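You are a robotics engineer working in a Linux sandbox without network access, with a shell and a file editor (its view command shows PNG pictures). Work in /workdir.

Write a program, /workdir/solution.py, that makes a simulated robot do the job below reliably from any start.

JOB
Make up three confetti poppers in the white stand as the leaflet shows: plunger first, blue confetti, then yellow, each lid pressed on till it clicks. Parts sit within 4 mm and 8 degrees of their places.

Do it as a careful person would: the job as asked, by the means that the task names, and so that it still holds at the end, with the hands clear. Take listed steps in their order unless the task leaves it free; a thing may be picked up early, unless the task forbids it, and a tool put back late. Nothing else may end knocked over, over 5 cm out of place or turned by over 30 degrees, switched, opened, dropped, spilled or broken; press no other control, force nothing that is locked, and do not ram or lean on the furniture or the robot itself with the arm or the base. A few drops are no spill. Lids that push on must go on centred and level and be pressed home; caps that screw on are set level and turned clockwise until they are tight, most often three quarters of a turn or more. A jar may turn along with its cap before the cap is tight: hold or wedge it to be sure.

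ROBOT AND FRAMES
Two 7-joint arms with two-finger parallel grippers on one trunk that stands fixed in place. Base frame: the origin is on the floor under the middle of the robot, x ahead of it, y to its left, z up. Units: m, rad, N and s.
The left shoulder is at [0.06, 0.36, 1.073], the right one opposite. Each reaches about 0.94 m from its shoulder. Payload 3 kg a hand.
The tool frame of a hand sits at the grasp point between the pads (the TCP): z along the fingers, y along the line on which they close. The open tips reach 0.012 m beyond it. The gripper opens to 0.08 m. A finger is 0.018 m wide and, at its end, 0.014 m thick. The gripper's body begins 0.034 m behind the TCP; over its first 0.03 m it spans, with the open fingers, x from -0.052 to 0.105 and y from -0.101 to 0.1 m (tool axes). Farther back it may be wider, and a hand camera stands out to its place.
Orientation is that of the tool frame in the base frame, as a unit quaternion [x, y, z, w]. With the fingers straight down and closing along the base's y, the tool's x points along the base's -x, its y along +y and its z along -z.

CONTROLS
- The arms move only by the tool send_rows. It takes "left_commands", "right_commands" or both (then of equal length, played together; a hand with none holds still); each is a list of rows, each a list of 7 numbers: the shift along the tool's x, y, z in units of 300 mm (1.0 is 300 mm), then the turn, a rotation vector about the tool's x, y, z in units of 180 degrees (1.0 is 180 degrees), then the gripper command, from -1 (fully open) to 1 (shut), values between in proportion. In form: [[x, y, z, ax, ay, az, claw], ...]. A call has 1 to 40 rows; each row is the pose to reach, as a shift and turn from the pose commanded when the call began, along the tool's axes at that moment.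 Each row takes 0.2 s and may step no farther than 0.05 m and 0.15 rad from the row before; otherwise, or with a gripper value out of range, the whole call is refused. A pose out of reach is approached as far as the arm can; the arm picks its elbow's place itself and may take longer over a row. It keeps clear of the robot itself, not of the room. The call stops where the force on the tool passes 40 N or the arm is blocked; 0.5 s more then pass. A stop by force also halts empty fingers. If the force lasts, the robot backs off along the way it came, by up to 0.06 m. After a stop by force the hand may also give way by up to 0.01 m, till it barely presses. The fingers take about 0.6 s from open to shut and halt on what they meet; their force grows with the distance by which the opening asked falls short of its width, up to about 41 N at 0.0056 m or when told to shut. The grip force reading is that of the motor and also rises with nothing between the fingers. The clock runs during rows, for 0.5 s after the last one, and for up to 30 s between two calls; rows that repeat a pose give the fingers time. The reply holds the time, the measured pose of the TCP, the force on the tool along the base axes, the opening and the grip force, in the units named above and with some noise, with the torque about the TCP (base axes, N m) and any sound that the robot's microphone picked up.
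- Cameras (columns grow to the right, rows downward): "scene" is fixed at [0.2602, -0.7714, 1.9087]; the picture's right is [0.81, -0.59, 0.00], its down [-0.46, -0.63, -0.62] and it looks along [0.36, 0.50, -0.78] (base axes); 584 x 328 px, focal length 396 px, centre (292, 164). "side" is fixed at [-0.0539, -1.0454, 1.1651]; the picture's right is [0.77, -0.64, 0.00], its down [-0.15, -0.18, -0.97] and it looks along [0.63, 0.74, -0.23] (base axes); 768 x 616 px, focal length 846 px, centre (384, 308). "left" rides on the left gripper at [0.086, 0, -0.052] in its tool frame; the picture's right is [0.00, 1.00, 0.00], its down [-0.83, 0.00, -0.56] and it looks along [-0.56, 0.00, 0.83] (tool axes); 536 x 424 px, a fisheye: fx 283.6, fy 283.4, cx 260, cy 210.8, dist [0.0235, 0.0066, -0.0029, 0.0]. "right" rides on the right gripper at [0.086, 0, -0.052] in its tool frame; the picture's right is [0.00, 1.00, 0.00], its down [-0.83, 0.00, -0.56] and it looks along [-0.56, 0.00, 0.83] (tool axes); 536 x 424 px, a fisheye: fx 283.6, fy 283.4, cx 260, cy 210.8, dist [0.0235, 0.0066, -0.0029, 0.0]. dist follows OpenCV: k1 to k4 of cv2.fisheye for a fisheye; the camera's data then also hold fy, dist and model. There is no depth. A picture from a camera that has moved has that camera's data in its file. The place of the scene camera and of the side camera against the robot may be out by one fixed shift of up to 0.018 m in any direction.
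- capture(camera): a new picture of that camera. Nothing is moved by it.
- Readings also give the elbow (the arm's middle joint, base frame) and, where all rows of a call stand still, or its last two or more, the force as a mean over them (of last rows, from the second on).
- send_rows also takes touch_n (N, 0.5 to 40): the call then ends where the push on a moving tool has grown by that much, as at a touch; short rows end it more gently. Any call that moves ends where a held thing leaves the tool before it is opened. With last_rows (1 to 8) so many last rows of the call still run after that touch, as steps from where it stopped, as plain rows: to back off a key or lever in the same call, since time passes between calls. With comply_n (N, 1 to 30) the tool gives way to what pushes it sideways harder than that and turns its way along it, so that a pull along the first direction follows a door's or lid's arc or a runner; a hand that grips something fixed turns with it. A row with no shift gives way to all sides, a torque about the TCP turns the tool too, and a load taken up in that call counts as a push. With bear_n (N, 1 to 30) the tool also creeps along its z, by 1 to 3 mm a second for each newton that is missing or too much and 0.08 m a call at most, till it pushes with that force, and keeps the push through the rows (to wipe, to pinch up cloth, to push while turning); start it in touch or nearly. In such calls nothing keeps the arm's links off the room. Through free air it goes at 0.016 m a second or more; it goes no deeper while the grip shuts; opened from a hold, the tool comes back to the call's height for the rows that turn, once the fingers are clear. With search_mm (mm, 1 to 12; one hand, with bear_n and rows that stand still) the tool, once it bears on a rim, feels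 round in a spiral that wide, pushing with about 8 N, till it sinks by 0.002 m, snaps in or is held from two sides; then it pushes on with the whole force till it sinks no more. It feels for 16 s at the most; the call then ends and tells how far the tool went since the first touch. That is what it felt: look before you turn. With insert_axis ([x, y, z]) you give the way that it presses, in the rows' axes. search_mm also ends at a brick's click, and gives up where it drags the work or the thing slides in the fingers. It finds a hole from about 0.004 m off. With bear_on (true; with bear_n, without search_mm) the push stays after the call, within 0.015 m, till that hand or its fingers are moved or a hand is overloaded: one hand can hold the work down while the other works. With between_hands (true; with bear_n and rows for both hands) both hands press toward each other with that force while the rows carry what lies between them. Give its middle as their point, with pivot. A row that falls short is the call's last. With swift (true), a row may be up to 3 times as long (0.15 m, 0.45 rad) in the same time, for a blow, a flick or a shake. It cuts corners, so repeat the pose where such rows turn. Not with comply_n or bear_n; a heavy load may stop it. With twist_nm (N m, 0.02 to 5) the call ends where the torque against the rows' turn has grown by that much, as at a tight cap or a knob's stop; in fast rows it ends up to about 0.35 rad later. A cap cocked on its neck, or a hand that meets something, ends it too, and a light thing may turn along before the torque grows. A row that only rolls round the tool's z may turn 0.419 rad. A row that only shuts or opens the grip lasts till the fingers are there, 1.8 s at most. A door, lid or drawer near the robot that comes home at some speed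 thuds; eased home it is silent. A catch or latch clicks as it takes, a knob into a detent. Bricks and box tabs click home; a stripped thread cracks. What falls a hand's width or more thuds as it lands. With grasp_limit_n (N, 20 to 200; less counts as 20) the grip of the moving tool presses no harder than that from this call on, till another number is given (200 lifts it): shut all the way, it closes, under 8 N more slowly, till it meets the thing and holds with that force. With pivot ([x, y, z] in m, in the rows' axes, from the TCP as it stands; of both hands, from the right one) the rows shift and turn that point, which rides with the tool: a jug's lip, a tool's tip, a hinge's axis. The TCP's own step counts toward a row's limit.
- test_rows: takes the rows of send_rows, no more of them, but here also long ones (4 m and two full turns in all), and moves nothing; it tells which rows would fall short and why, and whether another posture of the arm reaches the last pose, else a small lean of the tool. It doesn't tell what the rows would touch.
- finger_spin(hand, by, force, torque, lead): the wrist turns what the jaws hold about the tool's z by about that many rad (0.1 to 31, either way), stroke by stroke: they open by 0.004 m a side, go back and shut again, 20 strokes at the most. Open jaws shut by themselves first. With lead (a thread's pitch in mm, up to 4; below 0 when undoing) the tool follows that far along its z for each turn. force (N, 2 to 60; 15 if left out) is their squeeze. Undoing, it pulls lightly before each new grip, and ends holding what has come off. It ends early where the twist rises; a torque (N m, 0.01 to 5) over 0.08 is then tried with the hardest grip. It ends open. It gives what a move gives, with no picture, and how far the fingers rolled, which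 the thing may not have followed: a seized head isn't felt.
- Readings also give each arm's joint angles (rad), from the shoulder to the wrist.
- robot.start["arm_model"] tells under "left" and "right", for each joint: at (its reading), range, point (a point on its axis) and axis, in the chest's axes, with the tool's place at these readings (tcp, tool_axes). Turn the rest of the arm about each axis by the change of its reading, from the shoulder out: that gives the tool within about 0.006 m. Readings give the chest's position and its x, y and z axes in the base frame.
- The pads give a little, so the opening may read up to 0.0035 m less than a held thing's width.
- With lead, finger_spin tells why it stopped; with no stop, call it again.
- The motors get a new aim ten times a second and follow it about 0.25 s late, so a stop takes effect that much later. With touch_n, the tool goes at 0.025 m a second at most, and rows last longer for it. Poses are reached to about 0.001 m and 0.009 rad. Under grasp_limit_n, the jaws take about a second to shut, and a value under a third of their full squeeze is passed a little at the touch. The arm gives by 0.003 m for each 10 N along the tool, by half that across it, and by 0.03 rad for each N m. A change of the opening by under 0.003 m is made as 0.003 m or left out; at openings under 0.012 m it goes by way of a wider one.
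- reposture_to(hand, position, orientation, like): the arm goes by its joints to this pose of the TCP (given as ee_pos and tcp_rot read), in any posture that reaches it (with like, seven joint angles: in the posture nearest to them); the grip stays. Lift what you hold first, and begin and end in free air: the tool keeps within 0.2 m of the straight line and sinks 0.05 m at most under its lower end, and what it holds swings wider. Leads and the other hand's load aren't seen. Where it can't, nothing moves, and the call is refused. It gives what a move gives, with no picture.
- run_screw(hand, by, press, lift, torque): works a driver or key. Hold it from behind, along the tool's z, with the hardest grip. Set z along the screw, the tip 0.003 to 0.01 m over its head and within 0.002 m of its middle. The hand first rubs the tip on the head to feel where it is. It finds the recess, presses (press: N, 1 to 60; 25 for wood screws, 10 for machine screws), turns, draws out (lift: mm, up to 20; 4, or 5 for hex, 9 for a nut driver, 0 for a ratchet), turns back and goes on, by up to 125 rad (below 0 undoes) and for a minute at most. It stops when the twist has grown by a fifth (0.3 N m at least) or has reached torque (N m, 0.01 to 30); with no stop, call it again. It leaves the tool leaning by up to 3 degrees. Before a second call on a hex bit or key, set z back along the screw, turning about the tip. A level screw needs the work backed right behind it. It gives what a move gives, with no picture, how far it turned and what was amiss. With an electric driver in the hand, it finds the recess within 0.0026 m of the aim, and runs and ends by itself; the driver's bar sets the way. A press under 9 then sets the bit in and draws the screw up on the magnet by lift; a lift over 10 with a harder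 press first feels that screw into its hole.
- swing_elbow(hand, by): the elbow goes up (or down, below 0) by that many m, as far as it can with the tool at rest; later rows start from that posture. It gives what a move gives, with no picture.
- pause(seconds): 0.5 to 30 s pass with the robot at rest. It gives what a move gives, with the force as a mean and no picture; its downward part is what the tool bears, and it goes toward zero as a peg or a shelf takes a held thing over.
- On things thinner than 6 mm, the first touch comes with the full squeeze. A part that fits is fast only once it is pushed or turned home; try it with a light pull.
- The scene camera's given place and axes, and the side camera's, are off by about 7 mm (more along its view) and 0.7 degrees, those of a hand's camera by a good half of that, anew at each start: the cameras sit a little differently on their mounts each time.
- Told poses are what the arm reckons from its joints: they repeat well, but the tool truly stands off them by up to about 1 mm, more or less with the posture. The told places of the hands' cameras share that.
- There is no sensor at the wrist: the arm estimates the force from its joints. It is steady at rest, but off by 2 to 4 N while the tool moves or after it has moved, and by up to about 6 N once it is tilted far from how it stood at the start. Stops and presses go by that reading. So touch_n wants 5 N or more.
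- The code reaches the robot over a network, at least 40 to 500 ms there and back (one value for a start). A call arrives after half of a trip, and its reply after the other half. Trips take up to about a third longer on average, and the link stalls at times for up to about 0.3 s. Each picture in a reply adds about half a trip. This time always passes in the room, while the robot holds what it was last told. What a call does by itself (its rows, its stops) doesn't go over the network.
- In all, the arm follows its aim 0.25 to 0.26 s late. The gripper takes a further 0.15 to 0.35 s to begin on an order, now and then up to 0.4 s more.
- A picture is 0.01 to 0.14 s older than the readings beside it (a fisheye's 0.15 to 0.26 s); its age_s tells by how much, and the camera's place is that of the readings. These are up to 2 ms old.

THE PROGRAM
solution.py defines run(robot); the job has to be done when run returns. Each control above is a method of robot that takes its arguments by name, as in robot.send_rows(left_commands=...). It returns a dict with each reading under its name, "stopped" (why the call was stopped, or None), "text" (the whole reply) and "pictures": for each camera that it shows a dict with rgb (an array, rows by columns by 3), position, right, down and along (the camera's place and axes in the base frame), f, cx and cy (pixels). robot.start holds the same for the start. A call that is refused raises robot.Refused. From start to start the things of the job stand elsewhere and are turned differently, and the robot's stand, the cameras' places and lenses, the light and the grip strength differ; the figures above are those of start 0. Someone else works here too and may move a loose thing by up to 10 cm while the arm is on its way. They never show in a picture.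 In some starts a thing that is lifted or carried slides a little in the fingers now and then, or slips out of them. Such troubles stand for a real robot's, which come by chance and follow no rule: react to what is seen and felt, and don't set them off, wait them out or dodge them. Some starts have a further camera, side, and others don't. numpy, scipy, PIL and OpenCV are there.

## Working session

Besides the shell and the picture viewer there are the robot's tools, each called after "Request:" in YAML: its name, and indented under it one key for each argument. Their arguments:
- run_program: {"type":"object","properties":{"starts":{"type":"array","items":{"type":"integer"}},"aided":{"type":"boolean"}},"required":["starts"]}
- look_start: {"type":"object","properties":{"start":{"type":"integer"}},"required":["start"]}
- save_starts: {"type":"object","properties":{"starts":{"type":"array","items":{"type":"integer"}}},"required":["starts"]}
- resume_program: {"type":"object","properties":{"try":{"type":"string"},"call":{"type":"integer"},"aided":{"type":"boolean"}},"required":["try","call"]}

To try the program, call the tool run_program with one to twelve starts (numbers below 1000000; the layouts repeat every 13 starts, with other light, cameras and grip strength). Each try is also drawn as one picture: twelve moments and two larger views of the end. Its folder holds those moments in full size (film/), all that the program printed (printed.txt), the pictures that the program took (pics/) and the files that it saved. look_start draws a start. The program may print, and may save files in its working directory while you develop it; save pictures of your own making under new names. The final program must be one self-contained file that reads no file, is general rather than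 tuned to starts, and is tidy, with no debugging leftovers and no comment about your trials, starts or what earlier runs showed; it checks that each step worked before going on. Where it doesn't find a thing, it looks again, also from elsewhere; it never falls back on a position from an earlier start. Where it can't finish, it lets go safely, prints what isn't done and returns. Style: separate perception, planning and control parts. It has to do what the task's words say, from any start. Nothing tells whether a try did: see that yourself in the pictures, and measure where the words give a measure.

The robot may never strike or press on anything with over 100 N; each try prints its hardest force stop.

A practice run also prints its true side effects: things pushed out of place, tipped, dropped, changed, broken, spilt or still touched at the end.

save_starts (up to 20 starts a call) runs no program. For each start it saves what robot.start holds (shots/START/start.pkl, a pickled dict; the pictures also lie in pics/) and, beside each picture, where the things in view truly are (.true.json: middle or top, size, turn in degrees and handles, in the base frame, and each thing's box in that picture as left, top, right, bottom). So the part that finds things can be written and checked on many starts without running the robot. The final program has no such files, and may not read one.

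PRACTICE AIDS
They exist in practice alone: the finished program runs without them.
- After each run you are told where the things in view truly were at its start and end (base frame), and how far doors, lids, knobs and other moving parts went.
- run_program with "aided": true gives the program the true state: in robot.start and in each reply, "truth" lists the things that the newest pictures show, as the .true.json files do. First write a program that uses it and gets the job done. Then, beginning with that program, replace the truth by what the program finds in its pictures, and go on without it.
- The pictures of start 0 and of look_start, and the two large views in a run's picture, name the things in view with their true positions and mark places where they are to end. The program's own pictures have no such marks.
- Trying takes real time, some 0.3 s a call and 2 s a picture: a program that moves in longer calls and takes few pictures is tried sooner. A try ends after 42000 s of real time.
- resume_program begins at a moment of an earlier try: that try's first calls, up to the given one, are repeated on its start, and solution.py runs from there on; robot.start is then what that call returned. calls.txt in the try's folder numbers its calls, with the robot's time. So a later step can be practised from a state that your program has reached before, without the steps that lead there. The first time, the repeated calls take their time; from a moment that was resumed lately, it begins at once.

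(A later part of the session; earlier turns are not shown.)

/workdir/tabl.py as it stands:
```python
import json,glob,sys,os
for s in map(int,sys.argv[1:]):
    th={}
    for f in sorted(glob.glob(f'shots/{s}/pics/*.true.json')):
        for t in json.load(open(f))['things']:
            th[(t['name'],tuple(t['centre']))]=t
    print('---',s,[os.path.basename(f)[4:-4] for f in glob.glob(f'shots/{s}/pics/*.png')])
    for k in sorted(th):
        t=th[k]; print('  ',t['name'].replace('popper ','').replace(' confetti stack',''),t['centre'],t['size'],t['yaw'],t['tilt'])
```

```bash
cd /workdir && cat src/50_motion.py src/52_grasp.py
```

```text
# ---------------------------------------------------------------- planning: clearance, postures and routes

FULL_OPENING = 0.08
CAMERA_IN_TOOL, CAMERA_SIGHT = np.array([0.086, 0.0, -0.052]), np.array([-0.56, 0.0, 0.83])
FAR = 0.05


def hand_axes(azimuth, pitch):
    """Tool axes with the fingers down and the camera toward the azimuth, then raised by the pitch."""
    c, s = np.cos(pitch), np.sin(pitch)
    return turn(azimuth, 2) @ np.array([[c, 0.0, s], [0.0, -1.0, 0.0], [s, 0.0, -c]])


def skin(solids, spacing):
    """Points on the surfaces of the solids."""
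    points = []
    for solid in solids:
        ticks = [np.linspace(-h, h, int(np.ceil(2 * h / spacing)) + 1) for h in solid.half]
        grid = np.stack(np.meshgrid(*ticks), -1).reshape(-1, 3)
        grid = grid[(np.abs(grid) >= solid.half - 1e-9).any(1)]
        if solid.round:
            grid[:, :2] = unit(grid[:, :2]) * np.abs(grid[:, :2]).max(1, keepdims=True)
        points.append(solid.pose.apply(grid))
    return np.concatenate(points)


HAND_SKIN = skin([Solid(solid.pose, solid.half + 0.002) for solid in HAND_BODY + HAND_FITTINGS], 0.017)


def hand_skin(opening, load=None):
    """Points on the hand in the tool frame, and on its load (a body posed in that frame)."""
    pieces = [HAND_SKIN, skin(finger_solids(opening), 0.007)]
    return np.concatenate(pieces + ([skin(load.solids(), 0.008)] if load else []))


def clearance(solids, points, radii=0.0):
    """For each set of points (... x N x 3), as spheres, the gap to the nearest solid, FAR at most."""
    gaps = np.full(points.shape[:-1], FAR)
    radii = np.broadcast_to(radii, gaps.shape)
    x, y, z = np.moveaxis(points, -1, 0).copy()
    for solid in solids:
        centre, extent = solid.pose.p, np.abs(solid.pose.R) @ solid.half + FAR + radii.max()
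        near = (np.abs(x - centre[0]) < extent[0]) & (np.abs(y - centre[1]) < extent[1]) & (z < centre[2] + extent[2])
        if near.any():
            gaps[near] = np.minimum(gaps[near], solid.distance(points[near]) - radii[near])
    return gaps.min(-1)


def hand_clearance(solids, poses, points):
    """The clearance of points of the tool frame at each tool pose."""
    gaps = [clearance(solids, np.array([pose.apply(points) for pose in poses[k:k + 100]]))
            for k in range(0, len(poses), 100)]
    return np.concatenate(gaps) if gaps else np.zeros(0)


def link_clearance(model, solids, q):
    """The clearance of the wrist, forearm and elbow in each posture."""
    position, rotation, elbow, wrist = model.forward(q)
    spheres = [(position - back * rotation[..., 2], 0.047) for back in (0.13, 0.16, 0.19, 0.23)]
    spheres += [(wrist + share * (elbow - wrist), 0.085) for share in (0.0, 0.25, 0.5, 0.75, 1.0)]
    return clearance(solids, np.stack([centre for centre, _ in spheres], -2), [r for _, r in spheres])


def best_posture(model, pose, solids, near, travel_cost=0.04):
    """The easiest posture for a pose and its cost: elbow high, joints off their limits, close to `near`."""
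    q = model.postures(pose)
    margin = np.minimum(q - JOINT_RANGE[:, 0], JOINT_RANGE[:, 1] - q)
    q, margin = q[margin.min(1) > 0.13], margin[margin.min(1) > 0.13]
    if not len(q):
        return None, np.inf
    margin[:, 3] *= 0.6
    gap = link_clearance(model, solids, q)
    cost = (3.0 * (1.40 - model.forward(q)[2][:, 2]) + 12.0 * (np.maximum(0.35 - margin, 0.0) ** 2).sum(1)
            + 0.08 * (q[:, 0] ** 2 + q[:, 2] ** 2) + travel_cost * np.abs(q - near).sum(1) + 10.0 * (FAR - gap))
    cost[gap < 0.008] = np.inf
    return (q[cost.argmin()], cost.min()) if np.isfinite(cost.min()) else (None, np.inf)


def nearest_posture(model, pose, near):
    """The posture that the arm slides into from `near`, or None if there is none close by."""
    q = model.postures(pose, step=0.01)
    q = q[np.minimum(q - JOINT_RANGE[:, 0], JOINT_RANGE[:, 1] - q).min(1) > 0.08]
    change = np.linalg.norm(q - near, axis=1)
    return q[change.argmin()] if len(q) and change.min() < 0.8 else None


def sweep_clearance(model, solids, points, start, end):
    """The least clearance on the straight way between two postures, less the slack that mid-way needs."""
    share = np.linspace(0, 1, int(np.abs(end - start).max() / 0.06) + 6)
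    q = start + share[:, None] * (end - start)
    gaps = np.minimum(hand_clearance(solids, [model.tool(a) for a in q], points), link_clearance(model, solids, q))
    needed = np.minimum(0.022, np.minimum(gaps[0] + 0.05 * share, gaps[-1] + 0.05 * (1 - share)) - 0.002)
    return (gaps - needed).min()


def plan_route(model, solids, points, start, end):
    """Postures to pass from start to end, as low as clears everything; None if there is no such way."""
    def raised(q, lift):
        tool = model.tool(q)
        inward = unit((model.shoulder - tool.p) * [1, 1, 0])
        return nearest_posture(model, tool.shifted(lift * (UP + 0.3 * inward)), q)

    routes = [[end]]
    for lift in (0.03, 0.06, 0.1, 0.15, 0.2):
        first, middle, last = raised(start, lift), raised((start + end) / 2, lift), raised(end, lift)
        routes += [[middle, end], [first, end], [last, end], [first, last, end], [first, middle, last, end]]
    for route in routes:
        if all(q is not None for q in route) and all(sweep_clearance(model, solids, points, a, b) >= 0
                                                     for a, b in zip([start] + route, route)):
            return route
    return None


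def viewpoint(eye, azimuth, pitch):
    """The tool pose that puts the camera at eye; the angles are in degrees."""
    axes = hand_axes(np.radians(azimuth), np.radians(pitch))
    return Pose(eye - axes @ CAMERA_IN_TOOL, axes)


def view_of(point, distance, azimuth, pitch):
    """The tool pose from which the camera looks at a point; the angles are in degrees."""
    sight = hand_axes(np.radians(azimuth), np.radians(pitch)) @ CAMERA_SIGHT
    return viewpoint(point - distance * sight, azimuth, pitch)


def least_turn(start, end):
    """The smallest rotation that takes one direction into another."""
    return from_rotvec(unit(np.cross(start, end)) * angle_between(start, end))


def aimed(tool, load, goal):
    """The tool pose, turned as little as may be, that puts the load's middle and axis on those of the goal."""
    axes = least_turn(tool.R @ load.pose.axis, goal.axis) @ tool.R
    return Pose(goal.p - axes @ load.pose.p, axes)
# ---------------------------------------------------------------- planning: grips and transfers

SPINS = np.radians(np.arange(0, 360, 10))
RELEASE_GAP = 0.005
EASY = 3.0


class Grip:
    """A way to hold a round part: the tool's pose in the part's frame, up to a spin about the part's axis."""

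    def __init__(self, hold, width, cost):
        self.hold, self.width, self.cost = hold, width, cost

    def tools(self, pose):
        return [pose @ Pose(R=turn(spin, 2)) @ self.hold for spin in SPINS]


def side_grip(pitch, lowest, radius, cost):
    """Pads on opposite sides of a round wall, reaching down the part's axis to the height `lowest`."""
    angle = np.radians(pitch)
    height = lowest + PAD_HALF * (abs(np.cos(angle)) + abs(np.sin(angle)))
    return Grip(Pose(height * UP, hand_axes(0.0, angle)) @ Pose(-PAD_CENTRE * UP), 2 * radius, cost)


def face_grips(ends, radius, cost):
    """Pads on two end faces, with their middles at that radius from the axis."""
    return [Grip(Pose([radius + PAD_CENTRE, 0.0, np.mean(ends)], [[0, 0, -1], [-side, 0, 0], [0, side, 0]]),
                 ends[1] - ends[0], cost) for side in (-1, 1)]


def fitting_grips(shape):
    """The grips by which a part can be put into its place, each with a cost for being awkward."""
    if shape is TUBE:
        return [side_grip(pitch, lowest, TUBE.radius, ((pitch + 20) / 70) ** 2 + extra)
                for pitch in range(-75, 91, 15) for lowest, extra in ((0.016, 0.0), (0.002, 0.3))
                if abs(pitch) >= 45 or not extra]
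    if shape is PLUNGER:
        return [side_grip(pitch, PLUNGER_NECK, PLUNGER.radius, ((pitch + 40) / 30) ** 2) for pitch in range(-70, 1, 10)]
    lowest, spread = (-0.003, 40) if shape is not LID else (-0.0035, 30)
    return [side_grip(pitch, lowest, shape.radius, ((pitch - 20) / spread) ** 2) for pitch in range(-20, 61, 10)]


def moving_grips(shape):
    """The grips by which a part can be moved to a better place on the board."""
    if shape is PLUNGER:
        pitches = [sign * pitch for sign in (-1, 1) for pitch in (45, 60, 77, 95)]
        return (face_grips((PLUNGER_NECK, PLUNGER.top), 0.015, 0.0)
                + [side_grip(pitch, 0.024, PLUNGER.radius, 0.2) for pitch in pitches]
                + [side_grip(pitch, 0.003, 0.003, 0.5) for pitch in pitches])
    if shape is TUBE:
        return fitting_grips(shape) + face_grips((TUBE_FOOT, TUBE_RIM), 0.021, 1.0)
    lowest = -0.008 if shape is not LID else -0.0035
    return [side_grip(pitch, lowest, shape.radius, ((pitch - 10) / 50) ** 2) for pitch in range(-20, 71, 10)]


class Stance:
    """Where the hand takes or leaves a part, and the posture from which it comes straight down to there."""

    def __init__(self, part, tool, opening, rise, posture, cost):
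        self.part, self.tool, self.opening, self.rise, self.posture, self.cost = part, tool, opening, rise, posture, cost


def best_stance(arm, scene, grip, part, gap, ground, obstacles, least_rise, limit=np.inf):
    """The best spin of a grip round a part, with the fingers open by the gap; None if none costs less than limit."""
    opening = min(grip.width + 2 * gap, FULL_OPENING)
    points = hand_skin(opening)
    tools = [tool for tool in grip.tools(part.pose)
             if tool.axis[2] < 0.05 and np.linalg.norm(tool.p - 0.207 * tool.axis - arm.model.shoulder) < 0.81]
    tools = list(itertools.compress(tools, hand_clearance(ground, tools, points) > 0.0005))
    gaps = hand_clearance(obstacles, tools, points)
    best = None
    for k in np.argsort(-gaps):
        tool, crowding = tools[k], (0.008 / max(gaps[k], 1e-4)) ** 2
        if gaps[k] < 0.0025 or crowding > limit:
            break
        posture, effort = best_posture(arm.model, tool, ground + obstacles, arm.joints, travel_cost=0.01)
        if crowding + effort >= limit:
            continue
        lowest = min(tool.apply(points)[:, 2].min(), skin(part.solids(), 0.01)[:, 2].min())
        rise = max(least_rise, scene.board.pose.p[2] + CEILING + 0.006 - lowest)
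        above = nearest_posture(arm.model, tool.shifted(rise * UP), posture)
        way = [tool.shifted(height * UP) for height in np.arange(rise, 0.0, -0.015)]
        if above is not None and hand_clearance(obstacles, way, points).min() > min(gaps[k] - 0.001, 0.006):
            best = Stance(part, tool, opening, rise, above, crowding + effort)
            limit = best.cost
    return best


class Transfer:
    """How one arm takes a part and where it leaves it."""

    def __init__(self, arm, grip, pick, place, cost):
        self.arm, self.grip, self.pick, self.place, self.cost = arm, grip, pick, place, cost


def plan_transfer(arms, scene, part, grips, goals, hole=None, limit=16.0):
    """The cheapest transfer of a part to one of the goals (pose, cost), or None. Goals in a hole name that hole."""
    ground, obstacles = scene.ground(), scene.obstacles(without=part)
    around = obstacles if hole is None else [s for s in obstacles if s.distance(scene.seat(hole, 0.038).p) > 0.0]
    least_rise = 0.03 if hole is None else 0.015 + 2 * part.shape.top if part.shape is PLUNGER else 0.03
    best = None
    for grip, arm in itertools.product(sorted(grips, key=lambda grip: grip.cost), arms):
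        pick = None
        for gap, extra in ((0.008, 0.0), (0.004, 0.8)):
            spare = pick.cost if pick else limit - grip.cost
            stance = best_stance(arm, scene, grip, part, gap, ground, obstacles, 0.04, spare - extra)
            if stance:
                pick, stance.cost = stance, stance.cost + extra
        for pose, extra in goals if pick else ():
            spent = grip.cost + pick.cost + extra
            place = best_stance(arm, scene, grip, Body(part.shape, pose), RELEASE_GAP, ground, around, least_rise,
                                limit - spent)
            if place:
                best = Transfer(arm, grip, pick, place, spent + place.cost)
                limit = best.cost
    return best


def plan_fitting(arms, scene, part, hole, limit=16.0):
    goal = scene.seat(hole, RELEASES[part.shape])
    return plan_transfer(arms, scene, part, fitting_grips(part.shape), [(goal, 0.0)], hole, limit)


def resting_poses(shape, board):
    """Poses in which a part lies or stands at rest on the open part of the board, in front of the stand."""
    if shape is PLUNGER:
        tilt = np.arctan2(PLUNGER_NECK + PLUNGER.top, PLUNGER.radius - 0.003)
        stances = [(tilt, azimuth) for azimuth in np.radians([180, 140, 100])]
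    else:
        stances = [(0.0, 0.0)] + [(np.pi / 2, azimuth) for azimuth in np.radians([180, 140]) if shape is TUBE]
    poses = []
    for (tilt, azimuth), x, y in itertools.product(stances, (-0.10, -0.07), np.arange(-0.15, 0.13, 0.03)):
        pose = Pose([x, y, 0.0], turn(azimuth, 2) @ turn(tilt, 1))
        poses.append(board.pose @ pose.shifted(-skin(Body(shape, pose).solids(), 0.002)[:, 2].min() * UP))
    return poses


def plan_shift(arms, scene, part, hole):
    """A transfer to a place on the board from which the part can be fitted easily, or None."""
    obstacles, here, goals = scene.obstacles(without=part), part.pose, []
    poses = resting_poses(part.shape, scene.board)
    room = hand_clearance(obstacles, poses, skin(part.shape.solids, 0.01))
    handy = [pose for pose, gap in zip(poses, room) if gap > max(0.02, room.max() - 0.02)]
    for part.pose in handy[::max(1, len(handy) // 8)]:
        fitting = plan_fitting(arms, scene, part, hole, EASY + 2.0)
        if fitting:
            goals.append((part.pose, fitting.cost))
    part.pose = here
    return plan_transfer(arms, scene, part, moving_grips(part.shape), sorted(goals, key=lambda goal: goal[1])[:4])


def plan_step(arms, scene, parts, hole):
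    """The next transfer toward fitting one of these parts at the hole: (part, transfer, whether it fits it)."""
    def cheapest(plan):
        plans = [(part, plan(arms, scene, part, hole)) for part in parts]
        return min((item for item in plans if item[1]), key=lambda item: item[1].cost, default=(None, None))

    part, fitting = cheapest(plan_fitting)
    if fitting is None or fitting.cost > EASY:
        other, shift = cheapest(plan_shift)
        if shift and (fitting is None or shift.cost < fitting.cost):
            return other, shift, False
    return part, fitting, True
```

```bash
cd /workdir && cat src/60_control.py src/70_job.py ex/dev.py ex/x1.py; cat off.py t_det.py t_plan.py
```

```text
# ---------------------------------------------------------------- control

class StepFailed(Exception):
    """A step did not work; the text says why."""


class Arm:
    """One arm: its latest readings and its elementary moves."""

    def __init__(self, robot, name):
        self.robot, self.name = robot, name
        self.model = ArmModel(name, robot.start)
        self.mount = Mount()
        self.claw = -1.0
        self.load = None
        self.read(robot.start)

    def read(self, reply):
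        self.pose = Pose(reply[self.name + "_ee_pos"], Rotation.from_quat(reply[self.name + "_tcp_rot"]).as_matrix())
        self.joints = np.array(reply[self.name + "_joint angles"])
        self.force = np.array(reply[self.name + "_contact_force"])
        self.opening = reply[self.name + "_opening"]
        return reply

    def rest(self, seconds=0.5):
        return self.read(self.robot.pause(seconds=seconds))

    def look(self):
        """A picture taken at rest."""
        self.rest()
        return View(self.robot.capture(camera=self.name)["pictures"][self.name], self.mount, self.pose, self.opening)

    def send(self, steps, **options):
        """Plays rows, each a shift (m) and a rotation vector (rad) in the tool's axes."""
        rows = [[*(step[:3] / 0.3).tolist(), *(step[3:] / np.pi).tolist(), self.claw] for step in steps]
        return self.read(self.robot.send_rows(**{self.name + "_commands": rows}, **options))

    def slide(self, target, speed=0.1, **options):
        """Goes straight to a pose close by."""
        change = self.pose.inverse() @ target
        step = np.append(change.p, to_rotvec(change.R))
        count = max(np.linalg.norm(step[:3]) / (0.2 * speed), np.linalg.norm(step[3:]) / 0.06)
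        count = int(np.clip(np.ceil(count), 1, 40))
        return self.send([step * (k + 1) / count for k in range(count)], **options)

    def set_opening(self, width, **options):
        self.claw = float(np.clip(1 - 2 * width / FULL_OPENING, -1, 1))
        return self.send([np.zeros(6)], **options)

    def swing(self, posture):
        """Goes straight in joint space, in stretches short enough to keep to the planned way."""
        start = self.joints
        count = int(np.ceil(np.abs(posture - start).max() / 1.3 + 1e-9))
        for k in range(1, count + 1):
            q = start + (posture - start) * k / count
            tool = self.model.tool(q)
            try:
                reply = self.read(self.robot.reposture_to(
                    hand=self.name, position=tool.p.tolist(), like=q.tolist(),
                    orientation=Rotation.from_matrix(tool.R).as_quat().tolist()))
            except self.robot.Refused as refusal:
                raise StepFailed(f"the {self.name} arm can't take a posture ({refusal})") from refusal
            if reply["stopped"]:
                raise StepFailed(f"the {self.name} arm was stopped on its way ({reply['stopped']})")

    def travel(self, posture, solids):
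        """Goes to a posture by a route that clears the solids."""
        route = plan_route(self.model, solids, hand_skin(self.opening, self.load), self.joints, posture)
        if route is None:
            raise StepFailed(f"the {self.name} arm has no clear way")
        for q in route:
            self.swing(q)

    def can_go(self, pose, solids):
        return (hand_clearance(solids, [pose], hand_skin(self.opening, self.load))[0] > 0.004
                and best_posture(self.model, pose, solids, self.joints)[0] is not None)

    def go(self, pose, solids):
        posture, _ = best_posture(self.model, pose, solids, self.joints, travel_cost=0.15)
        if posture is None:
            raise StepFailed(f"the {self.name} arm can't reach a pose")
        self.travel(posture, solids)
# ---------------------------------------------------------------- the job

GRIP_FORCE = 20

# Camera places over the board (x, y, height) with the hand's azimuth and pitch in degrees.
SURVEY = {"left": [((-0.07, 0.16, 0.28), -90, 0), ((-0.17, 0.05, 0.29), 175, 0), ((-0.17, 0.42, 0.27), 180, 0),
                   ((-0.04, 0.58, 0.27), 90, 5), ((0.07, 0.46, 0.28), 5, 25), ((0.07, 0.25, 0.28), -10, 25),
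                   ((0.02, 0.02, 0.29), -25, 30)],
          "right": [((-0.17, -0.28, 0.28), 180, 0), ((-0.06, -0.42, 0.28), -90, 5), ((0.04, -0.33, 0.28), 5, 25),
                    ((0.0, -0.10, 0.29), 25, 30)]}
STAND_VIEWS = [(-30, 45), (-90, 15), (-150, -25), (180, 0), (120, -25), (90, 10)]


class Job:
    def __init__(self, robot):
        self.robot = robot
        self.arms = [Arm(robot, name) for name in SIDES]
        first = [View(robot.start["pictures"][arm.name], arm.mount, arm.pose, arm.opening) for arm in self.arms]
        board = find_board(first)
        self.scene = Scene(board, Body(STAND, board.pose))
        self.active = None

    def use(self, arm):
        """Parks the other arm."""
        for other in self.arms:
            home = Pose([0.42, 0.45 * other.model.side, 1.08], hand_axes(np.pi, 0.0))
            if other is not arm and np.linalg.norm(other.pose.p - home.p) > 0.02:
                other.go(home, self.scene.traffic())

    def tour(self, arm, poses, count=None):
        """Pictures from those of the poses that the arm can get to."""
        self.use(arm)
        arm.set_opening(FULL_OPENING)
        views = []
        for pose in poses:
            if len(views) != count and arm.can_go(pose, self.scene.traffic()):
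                arm.go(pose, self.scene.traffic())
                views.append(arm.look())
        return views

    def survey(self, arm):
        board = self.scene.board.pose
        return self.tour(arm, [viewpoint(board.apply(eye), azimuth, pitch) for eye, azimuth, pitch in SURVEY[arm.name]])

    def get_bearings(self):
        scene, (left, right) = self.scene, self.arms
        views = {left: self.survey(left)}
        scene.board = settle(scene.board, views[left])
        scene.stand = find_stand(views[left], scene.board)
        views[right] = []
        for arm in self.arms:
            side = arm.model.side
            top = scene.stand.pose.apply([0.0, 0.05 * side, STAND_HEIGHT])
            views[arm] += self.tour(arm, [view_of(top, 0.2, side * azimuth, pitch) for azimuth, pitch in STAND_VIEWS])
        views[right] += self.survey(right)
        board, stand = scene.board, scene.stand
        align({board: level_prior(board), stand: level_prior(stand)}, views[left], (), (8, 8, 6, 5, 4, 3, 2, 2, 1.5), left.mount)
        copies = [Body(body.shape, body.pose) for body in (board, stand)]
        for spread, reaches in ((2e-5, (14, 12, 10, 8, 6, 5, 4, 3)), (1e-3, (3, 2, 2, 1.5))):
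            align({body: Prior(body.pose, spread, 2 * spread) for body in copies}, views[right], (), reaches, right.mount)
        for arm in self.arms:
            arm.mount.white = white_of(stand, views[arm])
        self.views = views[left] + views[right]
        for shape in (BLUE, YELLOW, LID, PLUNGER, TUBE):
            scene.loose += find_parts(shape, 3, views[right if shape in TINTS else left], board, scene.bodies()[1:])

    def take(self, part, transfer):
        arm, pick, scene = transfer.arm, transfer.pick, self.scene
        self.use(arm)
        arm.set_opening(FULL_OPENING)
        arm.travel(pick.posture, scene.traffic())
        views = [arm.look()]
        seen, support = refit(part, views, scene.blockers(part))
        log('hover', support, (seen.pose.p - part.pose.p) * 1e3, np.degrees(angle_between(seen.pose.axis, part.pose.axis)))
        held = Body(part.shape, transfer.grip.hold.inverse())
        arm.set_opening(pick.opening)
        arm.slide(aimed(pick.tool, held, seen.pose).shifted(0.03 * UP))
        views.append(arm.look())
        seen, support = refit(part, views, scene.blockers(part))
        log('near', support, (seen.pose.p - part.pose.p) * 1e3, np.degrees(angle_between(seen.pose.axis, part.pose.axis)))
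        reply = arm.slide(aimed(pick.tool, held, seen.pose), touch_n=8)
        arm.look()
        arm.set_opening(0.0, grasp_limit_n=GRIP_FORCE)
        arm.rest()
        log('gripped', reply['stopped'], arm.opening, transfer.grip.width)
        scene.loose.remove(part)
        arm.load = held
        arm.slide(pick.tool.shifted(0.02 * UP), 0.05)
        arm.slide(pick.tool.shifted(pick.rise * UP))
        self.check_load(arm)

    def check_load(self, arm):
        view = arm.look()
        old = arm.load
        arm.load, support = fit_load(arm.load, view, self.scene.blockers())
        log('load', arm.opening, support, (arm.load.pose.p - old.pose.p) * 1e3, np.degrees(to_rotvec(least_turn(old.pose.axis, arm.load.pose.axis))))
        return view

    def let_go(self, arm, stance):
        arm.set_opening(arm.opening + 2 * RELEASE_GAP + 0.002)
        arm.load = None
        arm.rest()
        arm.slide(arm.pose.shifted(stance.rise * UP))

    def set_down(self, part, transfer):
        arm, place = transfer.arm, transfer.place
        arm.travel(place.posture, self.scene.traffic())
        self.check_load(arm)
        goal = place.part.pose
        arm.slide(aimed(place.tool, arm.load, goal.shifted(0.006 * UP)))
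        reply = arm.slide(aimed(place.tool, arm.load, goal.shifted(-0.002 * UP)), 0.005, touch_n=5)
        part.pose = arm.pose @ arm.load.pose
        log('set down', reply['stopped'], (part.pose.p - goal.p) * 1e3, arm.force)
        self.let_go(arm, place)
        part.pose = goal
        self.scene.loose.append(part)

    def insert(self, part, transfer, hole):
        arm, place, scene, shape = transfer.arm, transfer.place, self.scene, part.shape
        arm.travel(place.posture, scene.traffic())
        entry = {TUBE: 0.013, PLUNGER: 0.004, BLUE: 0.008, YELLOW: 0.008, LID: 0.009}[shape]
        for above in (None, 0.012, 0.003):
            if above:
                arm.slide(aimed(place.tool, arm.load, goal.shifted((entry + above) * UP)), 0.05)
            view = self.check_load(arm)
            held = Body(shape, arm.pose @ arm.load.pose)
            stand, support = refit_level(scene.stand, [view], held.opaque() + scene.blockers(scene.stand))
            seat = Scene(scene.board, stand).seat(hole)
            log('  stand', support, (seat.p - scene.seat(hole).p) * 1e3)
            if shape is not TUBE:
                tube, support = refit(Body(TUBE, seat), [view], held.opaque() + scene.blockers(), 0.001, 0.01)
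                log('  tube', support, (tube.pose.p - seat.p) * 1e3, np.degrees(tube.pose.axis[:2]))
            goal = seat @ Pose(RELEASES[shape] * UP)
        arm.slide(aimed(place.tool, arm.load, goal.shifted((entry + 0.002) * UP)), 0.01)
        arm.rest()
        before = arm.force
        reply = arm.slide(aimed(place.tool, arm.load, goal.shifted(-(0.002 if shape is TUBE else 0.0) * UP)), 0.004, touch_n=7)
        arm.rest()
        log('inserted', reply['stopped'], ((arm.pose @ arm.load.pose).p - goal.p) * 1e3, arm.force - before)
        self.check_load(arm)
        if shape is LID:
            for k in range(6):
                reply = arm.slide(arm.pose.shifted(-0.002 * UP), 0.004)
                log('press', reply['stopped'], ((arm.pose @ arm.load.pose).p - goal.p) * 1e3, arm.force - before, reply['text'][-150:] if 'click' in reply['text'] else '')
                if 'click' in reply['text'] or arm.force[2] - before[2] > 28: break
            arm.slide(arm.pose.shifted(0.3e-3 * (arm.force[2] - before[2]) * UP), 0.01)
        self.let_go(arm, place)
        scene.poppers[hole].append(shape)
        arm.set_opening(FULL_OPENING)
        arm.look()

    def fit(self, shape, hole):
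        for _ in range(3):
            part, transfer, fitting = plan_step(self.arms, self.scene, [p for p in self.scene.loose if p.shape is shape], hole)
            log('==', shape.name, hole, desc(transfer), fitting)
            self.take(part, transfer)
            if fitting:
                return self.insert(part, transfer, hole)
            self.set_down(part, transfer)
import pickle,time,traceback
REC=dict(views=[],log=[]);JOB=[]
def fmt(x):
    if isinstance(x,np.ndarray): return '['+' '.join(f'{v:.1f}' for v in x.ravel())+']'
    if isinstance(x,(float,np.floating)): return f'{x:.4f}' if abs(x)<0.09 else f'{x:.2f}'
    return str(x)
def log(*a): REC['log'].append(f"{len(REC['views'])-1:3d} "+' '.join(fmt(x) for x in a))
def desc(t):
    if t is None: return 'None'
    def az(T): return f'{np.degrees(np.arctan2(T.R[1,0],T.R[0,0])):.0f}/{np.degrees(np.arccos(-T.axis[2])):.0f}'
    return f'{t.arm.name[0]} w{t.grip.width*1e3:.0f} p{np.degrees(np.arctan2(t.grip.hold.R[2,0],-t.grip.hold.R[2,2])):.0f} {az(t.pick.tool)}>{az(t.place.tool)} c{t.pick.cost:.1f}+{t.place.cost:.1f}'
def pr(p): return (p.p.copy(),p.R.copy())
_look=Arm.look
def look(self):
    v=_look(self);sc=JOB[0].scene
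    REC['views'].append(dict(jpg=cv2.imencode('.png',v.rgb.astype(np.uint8))[1],position=v.told.p,right=v.told.R[:,0],down=v.told.R[:,1],along=v.told.R[:,2],f=v.focal[0],fy=v.focal[1],cx=v.centre[0],cy=v.centre[1],dist=v.lens[:4][::-1],tool=pr(v.tool),opening=v.opening,
      arm=self.name,load=self.load and (self.load.shape.name,pr(self.load.pose)),board=pr(sc.board.pose),stand=pr(sc.stand.pose),loose=[(b.shape.name,pr(b.pose)) for b in sc.loose],poppers=[[x.name for x in p] for p in sc.poppers],joints=self.joints,force=self.force,clock=self.clock))
    return v
Arm.look=look
_read=Arm.read
def read(self,reply):
    self.clock=reply.get('clock')
    if reply.get('stopped'): log('   STOP',reply['stopped'])
    extra=[k for k in reply if 'sound' in k or 'hear' in k]
    for k in extra:
        if reply[k]: log('   SOUND',k,reply[k])
    if not extra and any(w in reply.get('text','') for w in ('click','thud','crack','heard','sound')): log('   TEXT',reply['text'][-200:].replace('\n',' / '))
    return _read(self,reply)
Arm.read=read
def dump():
    if JOB: REC['mounts']={a.name:(pr(a.mount.pose),a.mount.white) for a in JOB[0].arms}
    pickle.dump(REC,open('rec.pkl','wb'));open('log.txt','w').write('\n'.join(REC['log'])+'\n')
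def run(robot):
    try:
        job=Job(robot);JOB.append(job);job.get_bearings()
        log('found',[b.shape.name[:2] for b in job.scene.loose],job.scene.stand.pose.p*1e3)
        for shape in ASSEMBLY:
            for hole in ((2,1,0) if shape in TINTS else (0,1,2)):
                job.fit(shape,hole)
    except Exception: log(traceback.format_exc()[-600:])
    dump()
from solution import *
import pickle,time,sys,json,glob
np.set_printoptions(precision=4,suppress=True,linewidth=200)
def mkview(p,m): return View(p,m,Pose(*p['tool']),p['opening'])
def survey(s):
    d=pickle.load(open(f'data/survey{s}.pkl','rb'));out={}
    for n in d:
        m=Mount();out[n]=[mkview(p,m) for p in d[n]]
    return out
def truth(s):
    th={}
    for f in glob.glob(f'shots/{s}/pics/*.true.json'):
        for t in json.load(open(f))['things']: th[(t['name'],tuple(t['centre']))]=t
    return list(th.values())
def overlay(v,bodies,blockers=(),k=1,crop=None):
    im=cv2.resize(v.rgb[:,:,::-1].astype(np.uint8),None,fx=k,fy=k,interpolation=cv2.INTER_CUBIC)
    for b in bodies:
        for u in v.project(visible_outline(b,v,blockers)[0]):
            u=(u+0.5)*k-0.5;cv2.circle(im,(int(u[0]*16),int(u[1]*16)),12,(0,0,255),-1,cv2.LINE_AA,4)
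    if crop is not None:
        c=v.project(crop[0])*k;im=cv2.getRectSubPix(im,(crop[1],crop[1]),(float(round(c[0])),float(round(c[1]))))
    return im
def sheet(ims,cols,f='v/a.png'):
    ims=list(ims)
    while len(ims)%cols: ims.append(np.zeros_like(ims[0]))
    cv2.imwrite(f,np.vstack([np.hstack(ims[k:k+cols]) for k in range(0,len(ims),cols)]))
def scene(s):
    V=survey(s);c=pickle.load(open('data/cal.pkl','rb'))[s]
    for n in V: V[n][0].mount.pose=Pose(*c[n])
    for n in V: V[n][0].mount.white=white_of(Body(STAND,Pose(*c['stand'])),V[n])
    return V,Body(BOARD,Pose(*c['board'])),Body(STAND,Pose(*c['stand']))
def centres(s,key): return [np.array(t['centre']) for t in truth(s) if key in t['name']]
SH={'plunger':PLUNGER,'tube':TUBE,'blue':BLUE,'yellow':YELLOW,'lid':LID}
class FakeArm:
    def __init__(self,name,start):
        self.name=name;self.model=ArmModel(name,start);self.joints=np.array(start[name+'_joint angles'])
def world(s):
    c=pickle.load(open('data/cal.pkl','rb'))[s];sc=Scene(Body(BOARD,Pose(*c['board'])),Body(STAND,Pose(*c['stand'])))
    sc.loose=[Body(SH[k],Pose(p,R)) for k,p,R in pickle.load(open(f'data/parts{s}.pkl','rb'))]
    for b in sc.loose:
        if b.shape in TINTS: b.pose.p[2]+=0.0015
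    st=pickle.load(open(f'shots/{s}/start.pkl','rb'))
    return sc,[FakeArm(n,st) for n in SIDES]
def desc(t):
    if t is None: return 'None'
    def az(T): return f'{np.degrees(np.arctan2(T.R[1,0],T.R[0,0])):.0f}/{np.degrees(np.arccos(-T.axis[2])):.0f}'
    return f'{t.arm.name[0]} p{np.degrees(np.arctan2(t.grip.hold.R[2,0],-t.grip.hold.R[2,2])):.0f} {az(t.pick.tool)}>{az(t.place.tool)} c{t.pick.cost:.1f}+{t.place.cost:.1f}'
BYNAME={s.name:s for s in ASSEMBLY}
def rec(run):
    R=pickle.load(open(glob.glob(f'runs/{run}*/rec.pkl')[0],'rb'));ms={}
    for n,(p,w) in R['mounts'].items():
        ms[n]=Mount();ms[n].pose=Pose(*p);ms[n].white=w
    class Views:
        mounts=ms;log=R['log'];raw=R['views']
        def __len__(s): return len(R['views'])
        def __getitem__(s,k):
            p=dict(R['views'][k]);p['rgb']=cv2.imdecode(p['jpg'],1);v=mkview(p,ms[p['arm']]);v.arm=p['arm']
            v.scene=Scene(Body(BOARD,Pose(*p['board'])),Body(STAND,Pose(*p['stand'])))
            v.scene.loose=[Body(BYNAME[n],Pose(*q)) for n,q in p['loose']];v.scene.poppers=[[BYNAME[n] for n in x] for x in p['poppers']]
            v.load=p['load'] and Body(BYNAME[p['load'][0]],Pose(*p['load'][1]));v.force=p['force']
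            return v
    return Views()
def label(im,t):
    im=np.ascontiguousarray(im);cv2.putText(im,str(t),(4,16),0,0.55,(0,255,255),1,cv2.LINE_AA);return im
def pic(v): return v.rgb[:,:,::-1].astype(np.uint8)
def zoom(v,body,centre,size=(150,250),k=3,gain=1.0,dots=True):
    c=v.project(centre);im=cv2.getRectSubPix(v.rgb[:,:,::-1].copy(),size,(float(round(c[0])),float(round(c[1]))))
    im=np.clip((im-im.mean())*gain+128,0,255) if gain!=1 else im
    im=cv2.resize(im,None,fx=k,fy=k,interpolation=cv2.INTER_CUBIC).clip(0,255).astype(np.uint8)
    o=np.round(c)-(np.array(size)-1)/2
    for b in (body if dots else []):
        for u in v.project(visible_outline(b,v,[])[0]):
            u=(u-o+0.5)*k-0.5;cv2.circle(im,(int(u[0]*16),int(u[1]*16)),14,(0,0,255),-1,cv2.LINE_AA,4)
    return im
def held(v,load=None): 
    l=load or v.load;return Body(l.shape,v.tool@l.pose)
from off import *
KEY={PLUNGER:'plunger',TUBE:'tube',BLUE:'blue',YELLOW:'yellow',LID:'lid'}
res={}
for s in map(int,sys.argv[1:]):
    V,b,st=scene(s);known=[st]
    for shape in (BLUE,YELLOW,LID,PLUNGER,TUBE):
        t=time.time()
        vs=V['right']+V['left'][-1:] if shape in TINTS else V['left']
        f=find_parts(shape,3,vs,b,known);T=[x for x in truth(s) if KEY[shape] in x['name']];o=''
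        for x in f[:4]:
            k=min(T,key=lambda k:np.linalg.norm(k['centre']-x.pose.p));e=np.linalg.norm(k['centre']-x.pose.p)*1e3
            tilt=np.degrees(np.arccos(abs(x.pose.axis[2])))
            o+=f' [{edge_support(x,vs,b.opaque()+st.opaque()):.2f} {e:.1f} {tilt-min(k["tilt"],180-k["tilt"]):.0f}]'
        known+=f[:3]
        print(s,KEY[shape][:4],o,f'{time.time()-t:.1f}s',flush=True)
    pickle.dump([(KEY[x.shape],x.pose.p,x.pose.R) for x in known[1:]],open(f'data/parts{s}.pkl','wb'))
from off import *
for s in map(int,sys.argv[1:]):
    sc,arms=world(s)
    for shape in ASSEMBLY:
        t0=time.time();o='';odd=False
        for hole in (0,1,2):
            o+=' |'
            for k in range(3):
                parts=[p for p in sc.loose if p.shape is shape]
                p,t,fit=plan_step(arms,sc,parts,hole)
                o+=' '+('' if fit else f'SHIFT w{t.grip.width*1e3:.0f} ')+desc(t);odd|=(not fit) or t is None or t.cost>3
                if fit: break
                p.pose=t.place.part.pose
            sc.loose.remove(p or parts[0]);sc.poppers[hole].append(shape)
        if odd: print(s,shape.name[:4],o,f'{time.time()-t0:.0f}s',flush=True)
```

View /workdir/start0/pics/000_side.png

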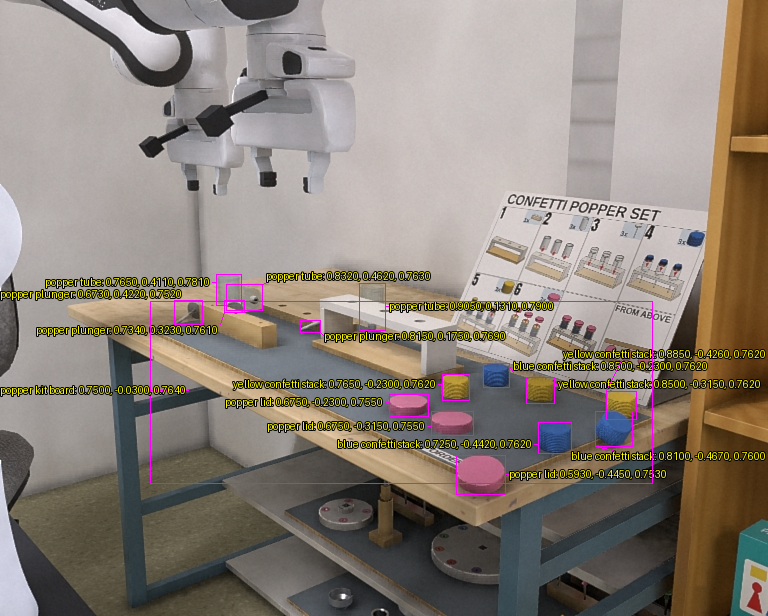

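```bash
cd /workdir && ls runs/ runs/007*/ | head -50; cat runs/007*/log.txt | head -150; for s in 0 1; do python3 tabl.py $s; done
```

```text
runs/:
002_start0
003_start0
004_start0
005_start0
005_start1
005_start2
005_start7
006_start10
006_start11
006_start12
006_start3
006_start4
006_start5
006_start6
006_start8
006_start9
007_start1

runs/007_start1/:
calls.txt
film
film.png
log.txt
pics
printed.txt
rec.pkl
solution.py
 20 found ['bl', 'bl', 'bl', 'ye', 'ye', 'ye', 'li', 'li', 'li', 'pl', 'pl', 'pl', 'tu', 'tu', 'tu'] [799.4 20.0 749.1]
 20 == tube 0 l w47 p-30 140/30>140/30 c0.4+0.8 True
 21 hover 0.50 [-0.2 0.2 -0.3] 1.39
 22 near 0.47 [0.6 -0.3 0.7] 0.54
 23 gripped None 0.0469 0.0470
 24 load 0.0469 0.28 [0.4 -0.4 0.4] [0.3 1.3 -0.2]
 25 load 0.0469 0.34 [-11.9 0.0 1.7] [-0.7 -8.8 0.4]
 25   stand 0.69 [0.2 0.3 0.0]
 26 load 0.0469 0.29 [11.5 0.2 -1.9] [0.3 8.1 -0.2]
 26   stand 0.62 [0.8 0.0 0.2]
 27 load 0.0469 0.34 [0.4 0.0 0.1] [0.3 0.1 -0.2]
 27   stand 0.61 [0.5 0.2 0.2]
 27 inserted None [-0.3 0.1 0.4] [0.1 1.0 4.3]
 28 load 0.0469 0.35 [0.2 0.1 0.0] [0.0 0.1 -0.0]
 29 == tube 1 l w47 p-30 180/30>120/30 c0.5+0.6 True
 30 hover 0.66 [0.6 0.0 -1.3] 0.38
 31 near 0.61 [0.3 0.1 -0.0] 0.15
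 32 gripped None 0.0465 0.0470
 33 load 0.0465 0.35 [0.3 -0.1 0.3] [-0.1 0.2 0.0]
 34 load 0.0465 0.32 [0.1 -0.6 -0.3] [0.1 0.3 -0.1]
 34   stand 0.58 [0.2 -0.0 0.2]
 35 load 0.0465 0.32 [0.1 0.1 0.0] [-0.1 -0.2 0.0]
 35   stand 0.56 [0.2 -0.2 -0.1]
 36 load 0.0465 0.39 [1.4 0.1 -2.8] [0.2 -7.1 -0.1]
 36   stand 0.49 [0.5 -0.3 -0.0]
 36    STOP stopped in row 20 (left hand): the force on the tool changed by as much as was asked; the commanded pose now lies on the row's line, as far along as the tool got
 36 inserted stopped in row 20 (left hand): the force on the tool changed by as much as was asked; the commanded pose now lies on the row's line, as far along as the tool got [-0.2 0.1 4.8] [0.7 -0.9 0.8]
 37 load 0.0465 0.35 [-1.9 0.1 3.3] [-0.0 5.9 0.0]
 38 == tube 2 r w70 p180 -86/9>-90/30 c0.7+0.8 False
 39 hover -0.10 [-0.8 -0.9 -0.7] 4.11
 40 near -0.12 [0.1 -0.7 -0.6] 0.74
 41 gripped None 0.0000 0.0700
 42 load 0.0000 0.09 [12.2 -0.0 -4.6] [0.2 0.0 -0.3]
 43 load 0.0000 0.19 [-10.0 -0.1 -6.3] [0.0 -0.0 0.1]
 43    STOP stopped in row 6 (right hand): the force on the tool passed its limit at 44 N (the readings are from after the stop); the commanded pose is now the measured one
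 43    STOP stopped in row 8 (right hand): the force on the tool changed by as much as was asked; the commanded pose now lies on the row's line, as far along as the tool got
 43 set down stopped in row 8 (right hand): the force on the tool changed by as much as was asked; the commanded pose now lies on the row's line, as far along as the tool got [1.2 6.6 25.4] [-0.6 2.0 1.3]
 43 == tube 2 l w47 p-30 -17/61>120/30 c0.5+0.6 True
 44 hover 0.0315 [-1.2 0.2 0.6] 0.65
 44    STOP stopped in row 4 (left hand): the force on the tool passed its limit at 52 N (the readings are from after the stop); the commanded pose is now the measured one
 45 near 0.0360 [-0.3 -0.5 -0.2] 2.04
 45    STOP stopped in row 2 (left hand): the force on the tool changed by as much as was asked; the commanded pose now lies on the row's line, as far along as the tool got
 46 gripped stopped in row 2 (left hand): the force on the tool changed by as much as was asked; the commanded pose now lies on the row's line, as far along as the tool got 0.0043 0.0470
 46    STOP stopped in row 3 (left hand): the force on the tool passed its limit at 40 N (the readings are from after the stop); the commanded pose is now the measured one
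 47 load 0.0040 0.19 [6.9 0.1 -15.6] [-0.1 25.8 0.0]
 48 load 0.0036 0.15 [-9.5 -0.1 10.6] [-0.4 3.3 0.6]
 48   stand 0.65 [0.3 0.1 0.2]
 49 load 0.0036 0.26 [8.7 0.1 9.5] [0.3 4.4 -0.6]
 49   stand 0.55 [0.7 -0.1 -0.1]
 50 load 0.0036 0.15 [4.2 0.1 10.2] [-0.3 5.4 0.5]
 50   stand 0.53 [0.4 -0.1 0.1]
 50 inserted None [0.6 -0.5 -1.5] [-0.7 -0.1 -0.7]
 51 load 0.0036 0.28 [0.4 -0.2 2.6] [-0.1 1.7 0.2]
 52 == plunger 0 l w40 p-40 1/38>140/40 c0.5+0.8 True
 53 hover 0.67 [0.1 0.1 -0.3] 1.54
 54 near 0.73 [0.2 -0.1 0.1] 1.44
 55 gripped None 0.0386 0.0400
 56 load 0.0386 0.64 [-0.9 0.3 0.9] [-0.2 3.6 0.2]
 57 load 0.0386 0.49 [1.2 -0.5 0.6] [-0.0 -2.0 0.0]
 57   stand 0.35 [0.2 -0.2 0.1]
 57   tube 0.37 [-0.0 0.2 -0.6] [0.1 0.1]
 58 load 0.0386 0.43 [-0.5 -0.1 -0.3] [-0.1 2.2 0.0]
 58   stand 0.40 [1.1 -0.3 -0.5]
 58   tube 0.35 [-1.0 0.7 0.7] [-0.3 0.5]
 59 load 0.0386 0.53 [-5.1 -0.2 2.3] [0.2 -5.1 -0.1]
 59   stand 0.40 [1.3 -0.4 -0.5]
 59   tube 0.42 [-1.2 0.6 0.8] [-0.0 0.1]
 59    STOP stopped in row 8 (left hand): the force on the tool changed by as much as was asked; the commanded pose now lies on the row's line, as far along as the tool got
 59 inserted stopped in row 8 (left hand): the force on the tool changed by as much as was asked; the commanded pose now lies on the row's line, as far along as the tool got [-0.8 0.1 5.8] [0.3 0.0 -0.6]
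 60 load 0.0386 0.48 [-0.6 -0.0 -0.0] [0.3 0.1 -0.2]
 61 == plunger 1 l w40 p-50 -138/26>180/50 c0.5+0.7 True
 62 hover 0.69 [-1.1 0.9 -0.9] 3.78
 63 near 0.73 [-1.0 0.8 -0.6] 4.18
 64 gripped None 0.0386 0.0400
 65 load 0.0386 0.67 [-1.3 0.3 1.0] [-0.1 3.5 0.1]
 66 load 0.0386 0.52 [-0.3 -0.5 -0.2] [0.1 0.0 -0.2]
 66   stand 0.31 [0.7 -0.1 0.0]
 66   tube 0.32 [0.2 0.5 -0.5] [0.2 0.1]
 67 load 0.0386 0.51 [0.7 0.3 -0.4] [-0.0 -0.1 0.0]
 67   stand 0.56 [0.3 -0.1 0.2]
 67   tube 0.27 [0.6 0.7 0.3] [-0.2 0.3]
 68 load 0.0386 0.52 [0.3 -0.5 -0.1] [0.1 -0.2 -0.1]
 68   stand 0.57 [0.8 -0.5 0.1]
 68   tube 0.32 [-0.0 0.8 0.1] [-0.4 0.3]
 68 inserted None [-0.0 -0.1 0.5] [-0.5 -3.4 1.1]
 69 load 0.0386 0.53 [-1.2 0.5 0.6] [-0.1 0.7 0.1]
 70 == plunger 2 l w40 p-70 -156/13>140/70 c1.1+0.7 True
 71 hover 0.65 [-0.6 -0.3 -0.1] 0.70
 72 near 0.69 [-0.3 -0.0 0.1] 0.46
 73 gripped None 0.0389 0.0400
 74 load 0.0389 0.62 [-0.9 0.5 -1.0] [0.0 1.6 -0.0]
 75 load 0.0389 0.58 [-0.6 -0.8 0.0] [0.0 0.2 -0.1]
 75   stand 0.29 [-0.2 -0.6 0.5]
 75   tube -0.0757 [0.1 0.5 -0.6] [-0.0 0.0]
 76 load 0.0389 0.60 [-0.1 -0.1 0.2] [-0.0 -0.3 0.0]
 76   stand 0.41 [0.0 0.3 0.4]
 76   tube 0.0605 [0.8 -0.5 0.1] [0.3 0.1]
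 77 load 0.0389 0.59 [-0.1 0.0 -0.0] [-0.0 -0.0 0.0]
 77   stand 0.52 [0.1 0.5 0.3]
 77   tube 0.0793 [0.8 -0.5 0.2] [-0.3 -0.5]
 77 inserted None [0.2 -0.1 0.3] [0.8 -1.1 -0.4]
 78 load 0.0389 0.62 [-0.8 0.1 0.2] [0.0 0.6 -0.1]
 79 == blue confetti 2 r w38 p30 53/32>40/30 c0.7+0.9 True
 80 hover 0.65 [0.2 0.3 0.1] 2.48
 81 near 0.72 [0.3 0.2 -0.6] 2.69
 82 gripped None 0.0380 0.0380
 83 load 0.0380 0.60 [-2.3 -0.9 0.6] [0.2 -0.1 0.1]
 84 load 0.0380 0.63 [3.3 -0.4 -1.3] [-0.0 -7.9 -0.1]
 84   stand 0.72 [-0.5 -0.1 -0.0]
 84   tube 0.29 [3.2 -1.1 -0.2] [-0.1 0.3]
 85 load 0.0380 0.64 [-0.2 -0.1 0.2] [-0.0 1.1 0.0]
 85   stand 0.73 [-0.8 -0.1 -0.1]
 85   tube 0.30 [1.8 -1.2 -0.1] [0.7 -0.2]
 86 load 0.0380 0.64 [0.3 0.2 -0.3] [0.1 -0.1 0.0]
 86   stand 0.73 [-0.8 -0.1 0.1]
 86   tube 0.34 [2.0 -0.8 0.1] [0.7 -0.1]
 86 inserted None [0.5 -0.6 0.0] [0.3 2.1 -1.0]
 87 load 0.0380 0.64 [-0.1 -0.1 -0.1] [0.0 0.1 0.0]
 88 == blue confetti 1 r w38 p20 -51/19>40/20 c0.7+0.7 True
 89 hover 0.64 [-0.1 0.6 -1.7] 1.56
 90 near 0.72 [0.3 0.4 -1.5] 3.37
 91 gripped None 0.0380 0.0380
 92 load 0.0380 0.62 [-2.1 1.0 0.4] [-0.2 -0.2 -0.1]
 93 load 0.0380 0.58 [8.2 -1.4 -3.4] [0.0 -22.5 0.1]
 93   stand 0.67 [-0.3 -0.4 -0.0]
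 93   tube 0.49 [-0.0 -1.5 -0.9] [0.4 0.5]
 94 load 0.0380 0.58 [-0.1 -0.5 -0.7] [-0.1 -0.3 -0.1]
 94   stand 0.71 [-0.9 -0.6 -0.2]
 94   tube 0.36 [-1.1 -0.1 -0.2] [-0.3 -0.0]
 95 load 0.0380 0.52 [-2.5 -0.0 -2.4] [-0.1 -24.0 0.1]
 95   stand 0.70 [-0.8 -0.2 -0.3]
 95   tube 0.43 [-1.5 -1.0 -0.1] [-0.3 -0.2]
 95    STOP stopped in row 10 (right hand): the force on the tool changed by as much as was asked; the commanded pose now lies on the row's line, as far along as the tool got
 95 inserted stopped in row 10 (right hand): the force on the tool changed by as much as was asked; the commanded pose now lies on the row's line, as far along as the tool got [1.2 -0.1 7.6] [0.4 0.8 2.8]
 96 load 0.0380 0.57 [1.5 0.2 -2.0] [-0.0 -1.7 -0.0]
 97 == blue confetti 0 r w38 p20 71/22>30/20 c1.4+0.6 True
 98 hover 0.63 [0.5 -0.1 -0.9] 1.23
 99 near 0.71 [0.5 -0.3 -0.6] 1.53
100 gripped None 0.0376 0.0380
101 load 0.0376 0.55 [-2.6 -1.3 0.4] [0.0 -1.3 0.0]
102 load 0.0376 0.60 [-0.5 0.1 -0.3] [0.2 0.2 0.1]
102   stand 0.61 [-0.9 -0.2 -0.3]
102   tube 0.35 [-1.4 -0.7 -0.7] [0.4 0.3]
103 load 0.0376 0.58 [0.3 0.5 0.2] [0.2 -0.0 0.1]
103   stand 0.63 [-0.5 -0.3 -0.3]
103   tube 0.42 [-1.4 -0.9 -0.8] [0.5 0.4]
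104 load 0.0376 0.59 [0.1 0.0 -0.4] [0.0 0.4 0.0]
104   stand 0.63 [-0.6 -0.2 -0.2]
104   tube 0.46 [-1.5 -1.0 -0.9] [0.6 0.4]
104    STOP stopped in row 11 (right hand): the force on the tool changed by as much as was asked; the commanded pose now lies on the row's line, as far along as the tool got
--- 0 ['scene', 'left', 'right', 'side']
   blue [0.725, -0.442, 0.762] [0.039, 0.038, 0.026] -131.0 0
   blue [0.81, -0.467, 0.76] [0.039, 0.038, 0.026] 46.0 28
   blue [0.85, -0.23, 0.762] [0.039, 0.038, 0.026] -90.0 0
   kit board [0.75, -0.03, 0.764] [0.86, 0.32, 0.049] -90.0 0
   lid [0.593, -0.445, 0.753] [0.054, 0.054, 0.012] -129.0 15
   lid [0.675, -0.315, 0.755] [0.054, 0.054, 0.012] -90.0 0
   lid [0.675, -0.23, 0.755] [0.054, 0.054, 0.012] -90.0 0
   plunger [0.673, 0.422, 0.752] [0.04, 0.04, 0.081] 111.0 77
   plunger [0.734, 0.323, 0.761] [0.04, 0.04, 0.081] 162.0 77
   plunger [0.815, 0.175, 0.769] [0.04, 0.04, 0.081] 83.0 64
   tube [0.765, 0.411, 0.781] [0.047, 0.047, 0.083] 74.0 0
   tube [0.832, 0.462, 0.763] [0.047, 0.047, 0.083] -180.0 90
   tube [0.905, 0.131, 0.79] [0.047, 0.047, 0.083] -55.0 0
   yellow [0.765, -0.23, 0.762] [0.039, 0.038, 0.026] -90.0 0
   yellow [0.85, -0.315, 0.762] [0.039, 0.038, 0.026] -90.0 0
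   yellow [0.885, -0.426, 0.762] [0.039, 0.038, 0.026] 154.0 0
--- 1 ['scene', 'left', 'right', 'side']
   blue [0.765, -0.265, 0.762] [0.039, 0.038, 0.026] -90.0 0
   blue [0.777, -0.377, 0.762] [0.039, 0.038, 0.026] -39.0 0
   blue [0.85, -0.18, 0.762] [0.039, 0.038, 0.026] -90.0 0
   kit board [0.75, 0.02, 0.764] [0.86, 0.32, 0.049] -90.0 0
   lid [0.593, -0.399, 0.752] [0.054, 0.054, 0.012] 51.0 14
   lid [0.675, -0.265, 0.755] [0.054, 0.054, 0.012] -90.0 0
   lid [0.675, -0.18, 0.755] [0.054, 0.054, 0.012] -90.0 0
   plunger [0.585, 0.217, 0.756] [0.04, 0.04, 0.081] 145.0 70
   plunger [0.669, 0.425, 0.761] [0.04, 0.04, 0.081] -79.0 77
   plunger [0.772, 0.471, 0.752] [0.04, 0.04, 0.081] 121.0 77
   tube [0.626, 0.321, 0.79] [0.047, 0.047, 0.083] -163.0 0
   tube [0.638, 0.066, 0.79] [0.047, 0.047, 0.083] -58.0 0
   tube [0.759, 0.28, 0.79] [0.047, 0.047, 0.083] -174.0 0
   yellow [0.765, -0.18, 0.762] [0.039, 0.038, 0.026] -90.0 0
   yellow [0.85, -0.35, 0.762] [0.039, 0.038, 0.026] -90.0 0
   yellow [0.85, -0.265, 0.762] [0.039, 0.038, 0.026] -90.0 0
```

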